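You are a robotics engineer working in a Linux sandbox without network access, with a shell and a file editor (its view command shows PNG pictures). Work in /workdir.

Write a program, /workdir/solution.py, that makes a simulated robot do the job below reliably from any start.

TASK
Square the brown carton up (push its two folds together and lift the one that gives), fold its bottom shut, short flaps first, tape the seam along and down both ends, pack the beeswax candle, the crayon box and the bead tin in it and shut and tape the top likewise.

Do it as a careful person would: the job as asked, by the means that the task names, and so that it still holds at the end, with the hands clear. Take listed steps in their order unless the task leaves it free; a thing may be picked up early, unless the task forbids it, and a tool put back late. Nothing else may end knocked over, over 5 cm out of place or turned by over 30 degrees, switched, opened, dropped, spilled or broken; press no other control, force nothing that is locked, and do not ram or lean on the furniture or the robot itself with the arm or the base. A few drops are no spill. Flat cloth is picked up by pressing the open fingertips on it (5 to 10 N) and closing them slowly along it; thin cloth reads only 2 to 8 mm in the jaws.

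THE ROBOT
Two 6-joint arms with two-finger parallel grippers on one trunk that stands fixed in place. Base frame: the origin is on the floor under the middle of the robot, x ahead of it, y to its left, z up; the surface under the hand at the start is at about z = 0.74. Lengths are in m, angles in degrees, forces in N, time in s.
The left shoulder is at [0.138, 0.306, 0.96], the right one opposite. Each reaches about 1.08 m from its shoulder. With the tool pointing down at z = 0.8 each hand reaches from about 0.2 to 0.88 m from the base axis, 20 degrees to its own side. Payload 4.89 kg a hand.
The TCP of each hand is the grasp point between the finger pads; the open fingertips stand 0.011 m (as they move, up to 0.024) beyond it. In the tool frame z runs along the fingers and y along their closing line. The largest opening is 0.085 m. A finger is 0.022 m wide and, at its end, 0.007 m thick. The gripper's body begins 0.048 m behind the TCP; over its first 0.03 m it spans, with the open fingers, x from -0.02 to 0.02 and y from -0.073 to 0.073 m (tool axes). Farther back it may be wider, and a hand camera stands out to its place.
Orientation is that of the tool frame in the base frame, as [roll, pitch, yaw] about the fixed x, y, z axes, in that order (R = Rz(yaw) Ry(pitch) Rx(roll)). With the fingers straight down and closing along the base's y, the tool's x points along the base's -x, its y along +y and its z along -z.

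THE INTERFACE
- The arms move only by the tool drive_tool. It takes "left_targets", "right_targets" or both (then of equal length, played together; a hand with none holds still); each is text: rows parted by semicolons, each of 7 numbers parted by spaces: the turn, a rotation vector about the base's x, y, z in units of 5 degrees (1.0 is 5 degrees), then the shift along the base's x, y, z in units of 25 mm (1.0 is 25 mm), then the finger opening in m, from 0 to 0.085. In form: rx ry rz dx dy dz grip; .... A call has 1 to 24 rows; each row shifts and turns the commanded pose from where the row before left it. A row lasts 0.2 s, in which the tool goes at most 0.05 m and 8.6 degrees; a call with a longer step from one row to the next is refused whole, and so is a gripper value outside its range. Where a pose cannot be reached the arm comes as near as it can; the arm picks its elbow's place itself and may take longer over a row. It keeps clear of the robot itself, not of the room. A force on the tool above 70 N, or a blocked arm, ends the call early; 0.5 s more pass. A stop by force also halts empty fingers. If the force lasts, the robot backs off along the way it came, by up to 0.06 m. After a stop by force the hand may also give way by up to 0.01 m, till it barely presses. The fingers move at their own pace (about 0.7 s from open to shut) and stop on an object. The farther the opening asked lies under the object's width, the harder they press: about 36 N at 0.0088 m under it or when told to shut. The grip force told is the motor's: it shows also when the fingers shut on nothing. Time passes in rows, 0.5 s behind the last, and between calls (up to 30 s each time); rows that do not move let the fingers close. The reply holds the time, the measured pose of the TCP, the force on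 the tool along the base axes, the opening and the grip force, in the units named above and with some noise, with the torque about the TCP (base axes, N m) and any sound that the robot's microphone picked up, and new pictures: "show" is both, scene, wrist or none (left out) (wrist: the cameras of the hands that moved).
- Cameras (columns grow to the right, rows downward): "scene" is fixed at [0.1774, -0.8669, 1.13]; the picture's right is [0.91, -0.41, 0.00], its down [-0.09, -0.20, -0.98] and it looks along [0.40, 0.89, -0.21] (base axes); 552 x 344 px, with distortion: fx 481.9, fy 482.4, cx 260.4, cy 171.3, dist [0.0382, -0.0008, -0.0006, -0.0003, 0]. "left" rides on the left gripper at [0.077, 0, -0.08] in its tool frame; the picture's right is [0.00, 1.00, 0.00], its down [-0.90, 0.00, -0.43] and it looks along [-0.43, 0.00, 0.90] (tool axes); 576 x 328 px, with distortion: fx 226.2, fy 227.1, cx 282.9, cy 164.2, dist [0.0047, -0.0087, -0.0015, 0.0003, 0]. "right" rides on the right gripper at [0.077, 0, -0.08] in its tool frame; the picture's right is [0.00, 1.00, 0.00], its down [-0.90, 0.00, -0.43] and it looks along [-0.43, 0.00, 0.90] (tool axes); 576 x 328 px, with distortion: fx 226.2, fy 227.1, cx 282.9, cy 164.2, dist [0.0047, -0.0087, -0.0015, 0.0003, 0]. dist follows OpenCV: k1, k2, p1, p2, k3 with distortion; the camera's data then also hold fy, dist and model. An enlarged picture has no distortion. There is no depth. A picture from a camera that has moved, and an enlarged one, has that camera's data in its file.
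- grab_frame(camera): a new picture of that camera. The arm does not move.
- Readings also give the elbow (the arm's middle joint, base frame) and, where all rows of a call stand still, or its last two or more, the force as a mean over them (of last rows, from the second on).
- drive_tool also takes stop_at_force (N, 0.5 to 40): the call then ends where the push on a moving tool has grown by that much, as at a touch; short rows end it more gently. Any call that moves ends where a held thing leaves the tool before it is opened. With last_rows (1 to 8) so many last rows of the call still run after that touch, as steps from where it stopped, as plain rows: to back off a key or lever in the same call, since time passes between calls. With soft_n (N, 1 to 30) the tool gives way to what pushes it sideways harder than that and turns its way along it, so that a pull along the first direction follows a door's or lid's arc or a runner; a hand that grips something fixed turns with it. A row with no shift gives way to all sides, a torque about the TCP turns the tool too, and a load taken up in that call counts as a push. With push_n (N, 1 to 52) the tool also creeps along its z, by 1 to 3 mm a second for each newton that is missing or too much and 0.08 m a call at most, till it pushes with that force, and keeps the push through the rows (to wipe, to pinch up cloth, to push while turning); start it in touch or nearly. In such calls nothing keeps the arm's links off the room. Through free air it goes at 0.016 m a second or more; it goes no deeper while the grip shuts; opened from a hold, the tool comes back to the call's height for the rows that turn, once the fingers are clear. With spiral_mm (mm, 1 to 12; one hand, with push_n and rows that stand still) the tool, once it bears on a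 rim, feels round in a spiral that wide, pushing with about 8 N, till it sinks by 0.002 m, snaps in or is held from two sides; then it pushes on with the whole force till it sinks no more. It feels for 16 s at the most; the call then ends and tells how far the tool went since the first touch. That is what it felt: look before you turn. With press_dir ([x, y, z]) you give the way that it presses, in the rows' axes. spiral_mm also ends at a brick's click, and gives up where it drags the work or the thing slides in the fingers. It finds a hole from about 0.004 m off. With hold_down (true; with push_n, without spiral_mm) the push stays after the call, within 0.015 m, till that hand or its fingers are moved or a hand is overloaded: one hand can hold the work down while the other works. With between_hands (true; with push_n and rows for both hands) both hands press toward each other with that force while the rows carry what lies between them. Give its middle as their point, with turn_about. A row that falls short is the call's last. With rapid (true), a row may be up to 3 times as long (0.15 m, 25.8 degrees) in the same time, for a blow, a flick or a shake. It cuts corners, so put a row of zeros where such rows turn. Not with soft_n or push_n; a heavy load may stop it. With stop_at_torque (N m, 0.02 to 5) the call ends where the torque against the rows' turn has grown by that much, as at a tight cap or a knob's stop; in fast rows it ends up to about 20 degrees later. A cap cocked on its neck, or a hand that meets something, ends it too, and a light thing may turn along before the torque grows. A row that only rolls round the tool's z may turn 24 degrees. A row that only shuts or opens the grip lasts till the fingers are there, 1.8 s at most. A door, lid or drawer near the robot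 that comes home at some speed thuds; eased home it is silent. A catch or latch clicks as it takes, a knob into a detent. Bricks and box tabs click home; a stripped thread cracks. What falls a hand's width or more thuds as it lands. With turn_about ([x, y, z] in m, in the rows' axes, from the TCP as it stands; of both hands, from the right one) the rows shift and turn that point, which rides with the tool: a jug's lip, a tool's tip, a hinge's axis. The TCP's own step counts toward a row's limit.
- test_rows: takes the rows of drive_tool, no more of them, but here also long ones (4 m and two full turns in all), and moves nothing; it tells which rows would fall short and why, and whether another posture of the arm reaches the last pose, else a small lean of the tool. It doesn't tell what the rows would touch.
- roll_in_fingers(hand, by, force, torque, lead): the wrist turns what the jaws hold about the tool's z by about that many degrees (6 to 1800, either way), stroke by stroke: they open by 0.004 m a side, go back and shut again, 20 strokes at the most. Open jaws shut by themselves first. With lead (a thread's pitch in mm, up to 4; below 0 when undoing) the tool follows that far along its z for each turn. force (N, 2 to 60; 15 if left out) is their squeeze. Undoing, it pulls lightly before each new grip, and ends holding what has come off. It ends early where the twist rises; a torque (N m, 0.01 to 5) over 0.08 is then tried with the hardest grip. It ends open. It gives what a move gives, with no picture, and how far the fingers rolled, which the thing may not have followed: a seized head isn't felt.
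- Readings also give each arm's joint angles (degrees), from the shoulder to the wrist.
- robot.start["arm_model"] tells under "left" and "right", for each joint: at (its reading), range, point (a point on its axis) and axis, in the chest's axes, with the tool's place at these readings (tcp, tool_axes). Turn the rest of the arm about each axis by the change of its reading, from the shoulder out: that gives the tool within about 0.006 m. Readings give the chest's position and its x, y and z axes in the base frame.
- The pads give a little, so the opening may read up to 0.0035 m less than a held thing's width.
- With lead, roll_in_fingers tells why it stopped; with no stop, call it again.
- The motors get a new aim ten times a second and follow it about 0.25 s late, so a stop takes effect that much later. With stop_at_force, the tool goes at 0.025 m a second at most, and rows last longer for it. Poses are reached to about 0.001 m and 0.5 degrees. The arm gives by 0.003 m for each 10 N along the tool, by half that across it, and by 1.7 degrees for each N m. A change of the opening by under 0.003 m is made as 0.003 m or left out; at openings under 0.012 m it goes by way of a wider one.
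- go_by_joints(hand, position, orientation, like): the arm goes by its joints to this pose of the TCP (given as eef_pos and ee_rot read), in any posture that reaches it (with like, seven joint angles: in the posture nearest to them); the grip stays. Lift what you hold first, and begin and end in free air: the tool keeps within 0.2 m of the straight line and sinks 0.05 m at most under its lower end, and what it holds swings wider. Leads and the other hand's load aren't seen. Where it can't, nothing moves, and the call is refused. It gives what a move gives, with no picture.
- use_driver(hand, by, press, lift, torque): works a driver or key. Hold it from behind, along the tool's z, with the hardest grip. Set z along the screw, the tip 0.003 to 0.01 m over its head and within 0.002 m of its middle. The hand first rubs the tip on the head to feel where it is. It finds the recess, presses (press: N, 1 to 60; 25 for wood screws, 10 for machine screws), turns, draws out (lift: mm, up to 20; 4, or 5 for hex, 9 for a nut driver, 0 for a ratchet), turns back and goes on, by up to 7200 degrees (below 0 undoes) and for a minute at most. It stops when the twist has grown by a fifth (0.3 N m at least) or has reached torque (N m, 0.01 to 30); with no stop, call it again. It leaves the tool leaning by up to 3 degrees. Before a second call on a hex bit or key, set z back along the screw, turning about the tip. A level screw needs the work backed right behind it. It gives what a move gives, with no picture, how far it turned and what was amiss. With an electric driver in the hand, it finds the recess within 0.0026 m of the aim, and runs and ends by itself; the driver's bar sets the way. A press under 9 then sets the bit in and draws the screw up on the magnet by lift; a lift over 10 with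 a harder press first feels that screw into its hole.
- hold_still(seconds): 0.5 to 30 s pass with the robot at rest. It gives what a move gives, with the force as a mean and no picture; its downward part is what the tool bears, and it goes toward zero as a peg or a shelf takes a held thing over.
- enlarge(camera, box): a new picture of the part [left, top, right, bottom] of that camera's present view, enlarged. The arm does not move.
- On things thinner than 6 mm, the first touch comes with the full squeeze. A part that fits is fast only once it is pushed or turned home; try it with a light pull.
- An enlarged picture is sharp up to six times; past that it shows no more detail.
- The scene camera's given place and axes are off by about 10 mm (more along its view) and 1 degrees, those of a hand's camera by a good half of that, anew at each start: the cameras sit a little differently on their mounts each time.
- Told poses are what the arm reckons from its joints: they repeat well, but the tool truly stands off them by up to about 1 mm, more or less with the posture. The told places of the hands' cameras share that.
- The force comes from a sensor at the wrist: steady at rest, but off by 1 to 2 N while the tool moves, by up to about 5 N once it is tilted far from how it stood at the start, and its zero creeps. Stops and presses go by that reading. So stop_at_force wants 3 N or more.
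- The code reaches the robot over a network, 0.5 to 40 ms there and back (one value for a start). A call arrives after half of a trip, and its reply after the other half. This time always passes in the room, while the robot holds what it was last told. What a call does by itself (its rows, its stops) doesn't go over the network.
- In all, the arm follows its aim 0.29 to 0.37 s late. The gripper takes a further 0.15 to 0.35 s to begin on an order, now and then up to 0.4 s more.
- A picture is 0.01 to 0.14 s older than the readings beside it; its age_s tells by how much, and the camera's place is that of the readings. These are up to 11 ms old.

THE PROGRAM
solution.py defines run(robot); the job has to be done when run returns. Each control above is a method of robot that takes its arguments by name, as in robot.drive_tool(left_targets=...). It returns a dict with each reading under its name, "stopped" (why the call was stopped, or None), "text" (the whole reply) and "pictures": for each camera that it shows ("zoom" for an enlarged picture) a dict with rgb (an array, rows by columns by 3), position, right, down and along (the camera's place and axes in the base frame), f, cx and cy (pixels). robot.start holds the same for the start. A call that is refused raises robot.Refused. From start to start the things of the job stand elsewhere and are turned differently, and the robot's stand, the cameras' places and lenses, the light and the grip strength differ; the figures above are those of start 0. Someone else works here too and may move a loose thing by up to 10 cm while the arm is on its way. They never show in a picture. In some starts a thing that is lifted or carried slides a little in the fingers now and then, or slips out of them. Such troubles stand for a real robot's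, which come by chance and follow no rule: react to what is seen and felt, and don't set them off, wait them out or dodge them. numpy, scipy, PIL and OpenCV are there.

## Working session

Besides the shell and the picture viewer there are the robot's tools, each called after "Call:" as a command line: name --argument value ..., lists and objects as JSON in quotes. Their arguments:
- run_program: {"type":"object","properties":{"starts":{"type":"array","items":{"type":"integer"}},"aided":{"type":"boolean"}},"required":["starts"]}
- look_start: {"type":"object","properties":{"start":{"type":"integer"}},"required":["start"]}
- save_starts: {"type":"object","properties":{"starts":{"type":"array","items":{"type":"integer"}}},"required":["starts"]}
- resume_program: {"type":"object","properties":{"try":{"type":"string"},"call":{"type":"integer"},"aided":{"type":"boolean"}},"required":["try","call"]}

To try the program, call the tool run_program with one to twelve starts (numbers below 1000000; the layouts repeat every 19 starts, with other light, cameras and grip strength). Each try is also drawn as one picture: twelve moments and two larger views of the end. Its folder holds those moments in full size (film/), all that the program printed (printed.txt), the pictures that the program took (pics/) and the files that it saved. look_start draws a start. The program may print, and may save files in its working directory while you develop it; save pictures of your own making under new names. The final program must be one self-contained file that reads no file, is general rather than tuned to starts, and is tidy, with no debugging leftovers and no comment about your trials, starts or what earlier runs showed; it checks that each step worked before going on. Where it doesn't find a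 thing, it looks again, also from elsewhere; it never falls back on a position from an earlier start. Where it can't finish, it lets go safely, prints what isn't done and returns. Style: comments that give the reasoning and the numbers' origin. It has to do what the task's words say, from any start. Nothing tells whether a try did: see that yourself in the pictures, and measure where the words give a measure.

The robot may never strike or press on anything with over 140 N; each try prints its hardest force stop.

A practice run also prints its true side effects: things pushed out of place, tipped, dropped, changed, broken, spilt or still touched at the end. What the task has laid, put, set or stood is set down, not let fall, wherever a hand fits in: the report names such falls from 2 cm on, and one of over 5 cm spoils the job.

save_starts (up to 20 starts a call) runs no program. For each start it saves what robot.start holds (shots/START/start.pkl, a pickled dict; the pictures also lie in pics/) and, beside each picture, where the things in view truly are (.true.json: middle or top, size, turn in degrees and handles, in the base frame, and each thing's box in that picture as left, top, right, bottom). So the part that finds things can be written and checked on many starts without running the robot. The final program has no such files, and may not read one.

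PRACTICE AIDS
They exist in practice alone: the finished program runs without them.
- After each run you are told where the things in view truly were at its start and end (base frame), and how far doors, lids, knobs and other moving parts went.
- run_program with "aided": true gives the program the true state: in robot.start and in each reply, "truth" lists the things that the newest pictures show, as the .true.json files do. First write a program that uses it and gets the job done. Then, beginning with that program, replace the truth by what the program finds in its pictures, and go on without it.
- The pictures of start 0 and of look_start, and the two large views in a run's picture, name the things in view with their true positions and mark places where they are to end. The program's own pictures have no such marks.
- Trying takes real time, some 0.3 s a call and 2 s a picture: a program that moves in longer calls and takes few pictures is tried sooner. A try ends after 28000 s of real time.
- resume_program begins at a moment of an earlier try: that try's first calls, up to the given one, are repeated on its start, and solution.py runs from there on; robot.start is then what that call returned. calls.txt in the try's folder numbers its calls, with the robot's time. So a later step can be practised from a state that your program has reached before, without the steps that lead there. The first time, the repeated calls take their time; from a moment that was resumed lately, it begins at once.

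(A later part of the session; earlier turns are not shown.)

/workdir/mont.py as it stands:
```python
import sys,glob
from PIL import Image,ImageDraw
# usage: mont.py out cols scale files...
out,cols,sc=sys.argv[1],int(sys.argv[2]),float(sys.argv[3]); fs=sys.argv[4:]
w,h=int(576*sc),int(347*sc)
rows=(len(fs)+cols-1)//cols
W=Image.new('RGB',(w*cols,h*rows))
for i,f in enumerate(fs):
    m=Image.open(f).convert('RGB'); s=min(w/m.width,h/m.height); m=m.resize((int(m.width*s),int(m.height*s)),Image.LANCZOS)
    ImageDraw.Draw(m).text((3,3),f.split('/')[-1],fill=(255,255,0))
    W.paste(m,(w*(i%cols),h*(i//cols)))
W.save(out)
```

View /tmp/v2.png

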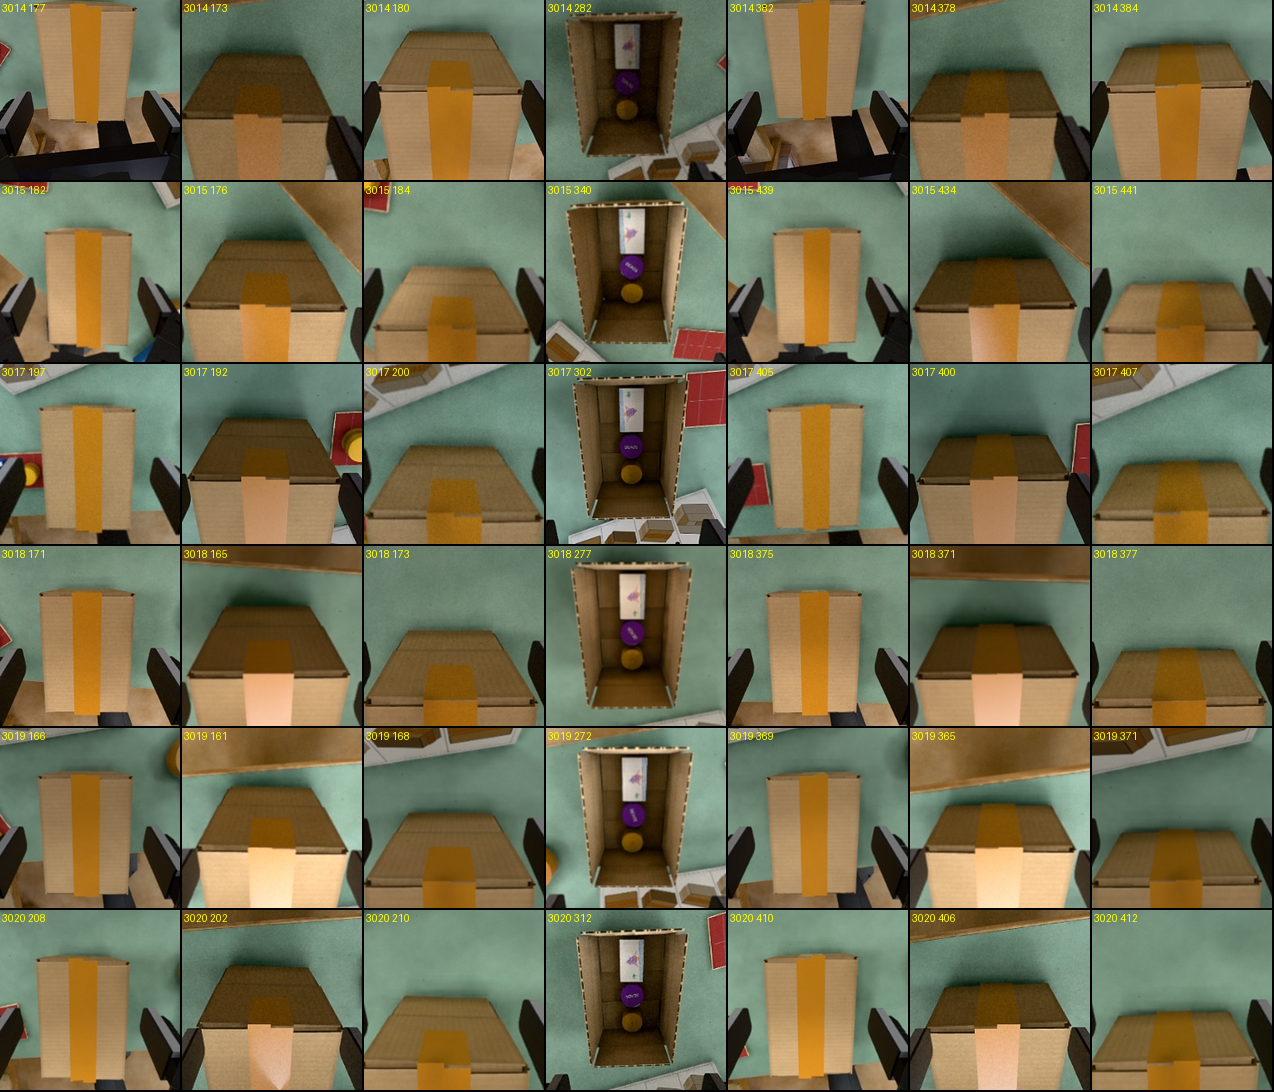

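```bash
cd /workdir && A=runs/083_start3007/pics; B=runs/083_start3009/pics; python mont.py /tmp/m4.png 3 0.62 $A/247_left.png $A/266_left.png $A/268_left.png $A/292_left.png $A/310_left.png $A/314_left.png $B/231_left.png $B/247_left.png $B/250_left.png; cmp solution.py runs/083_start3002/solution.py && echo "same file as tested"; grep -nE "open\(|truth|pickle|\blog\(|TODO|import " solution.py | grep -v np.log
```

```text
same file as tested
12:import contextlib
13:import itertools
14:import re
15:from functools import partial
17:import cv2
18:import numpy as np
19:from scipy.spatial.transform import Rotation
```

View /tmp/m4.png

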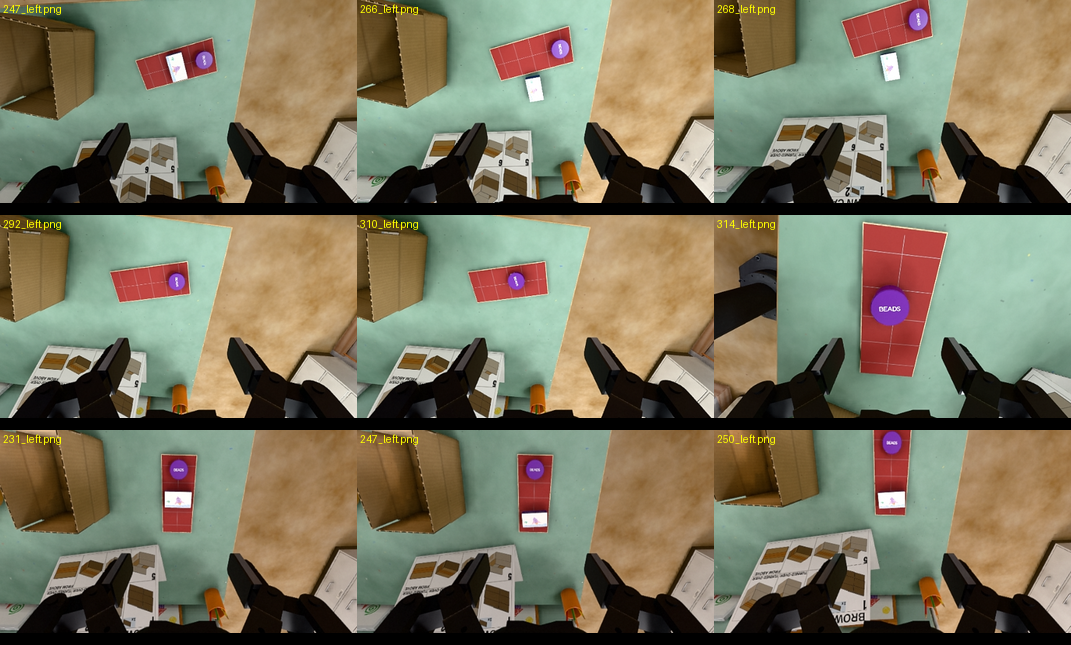

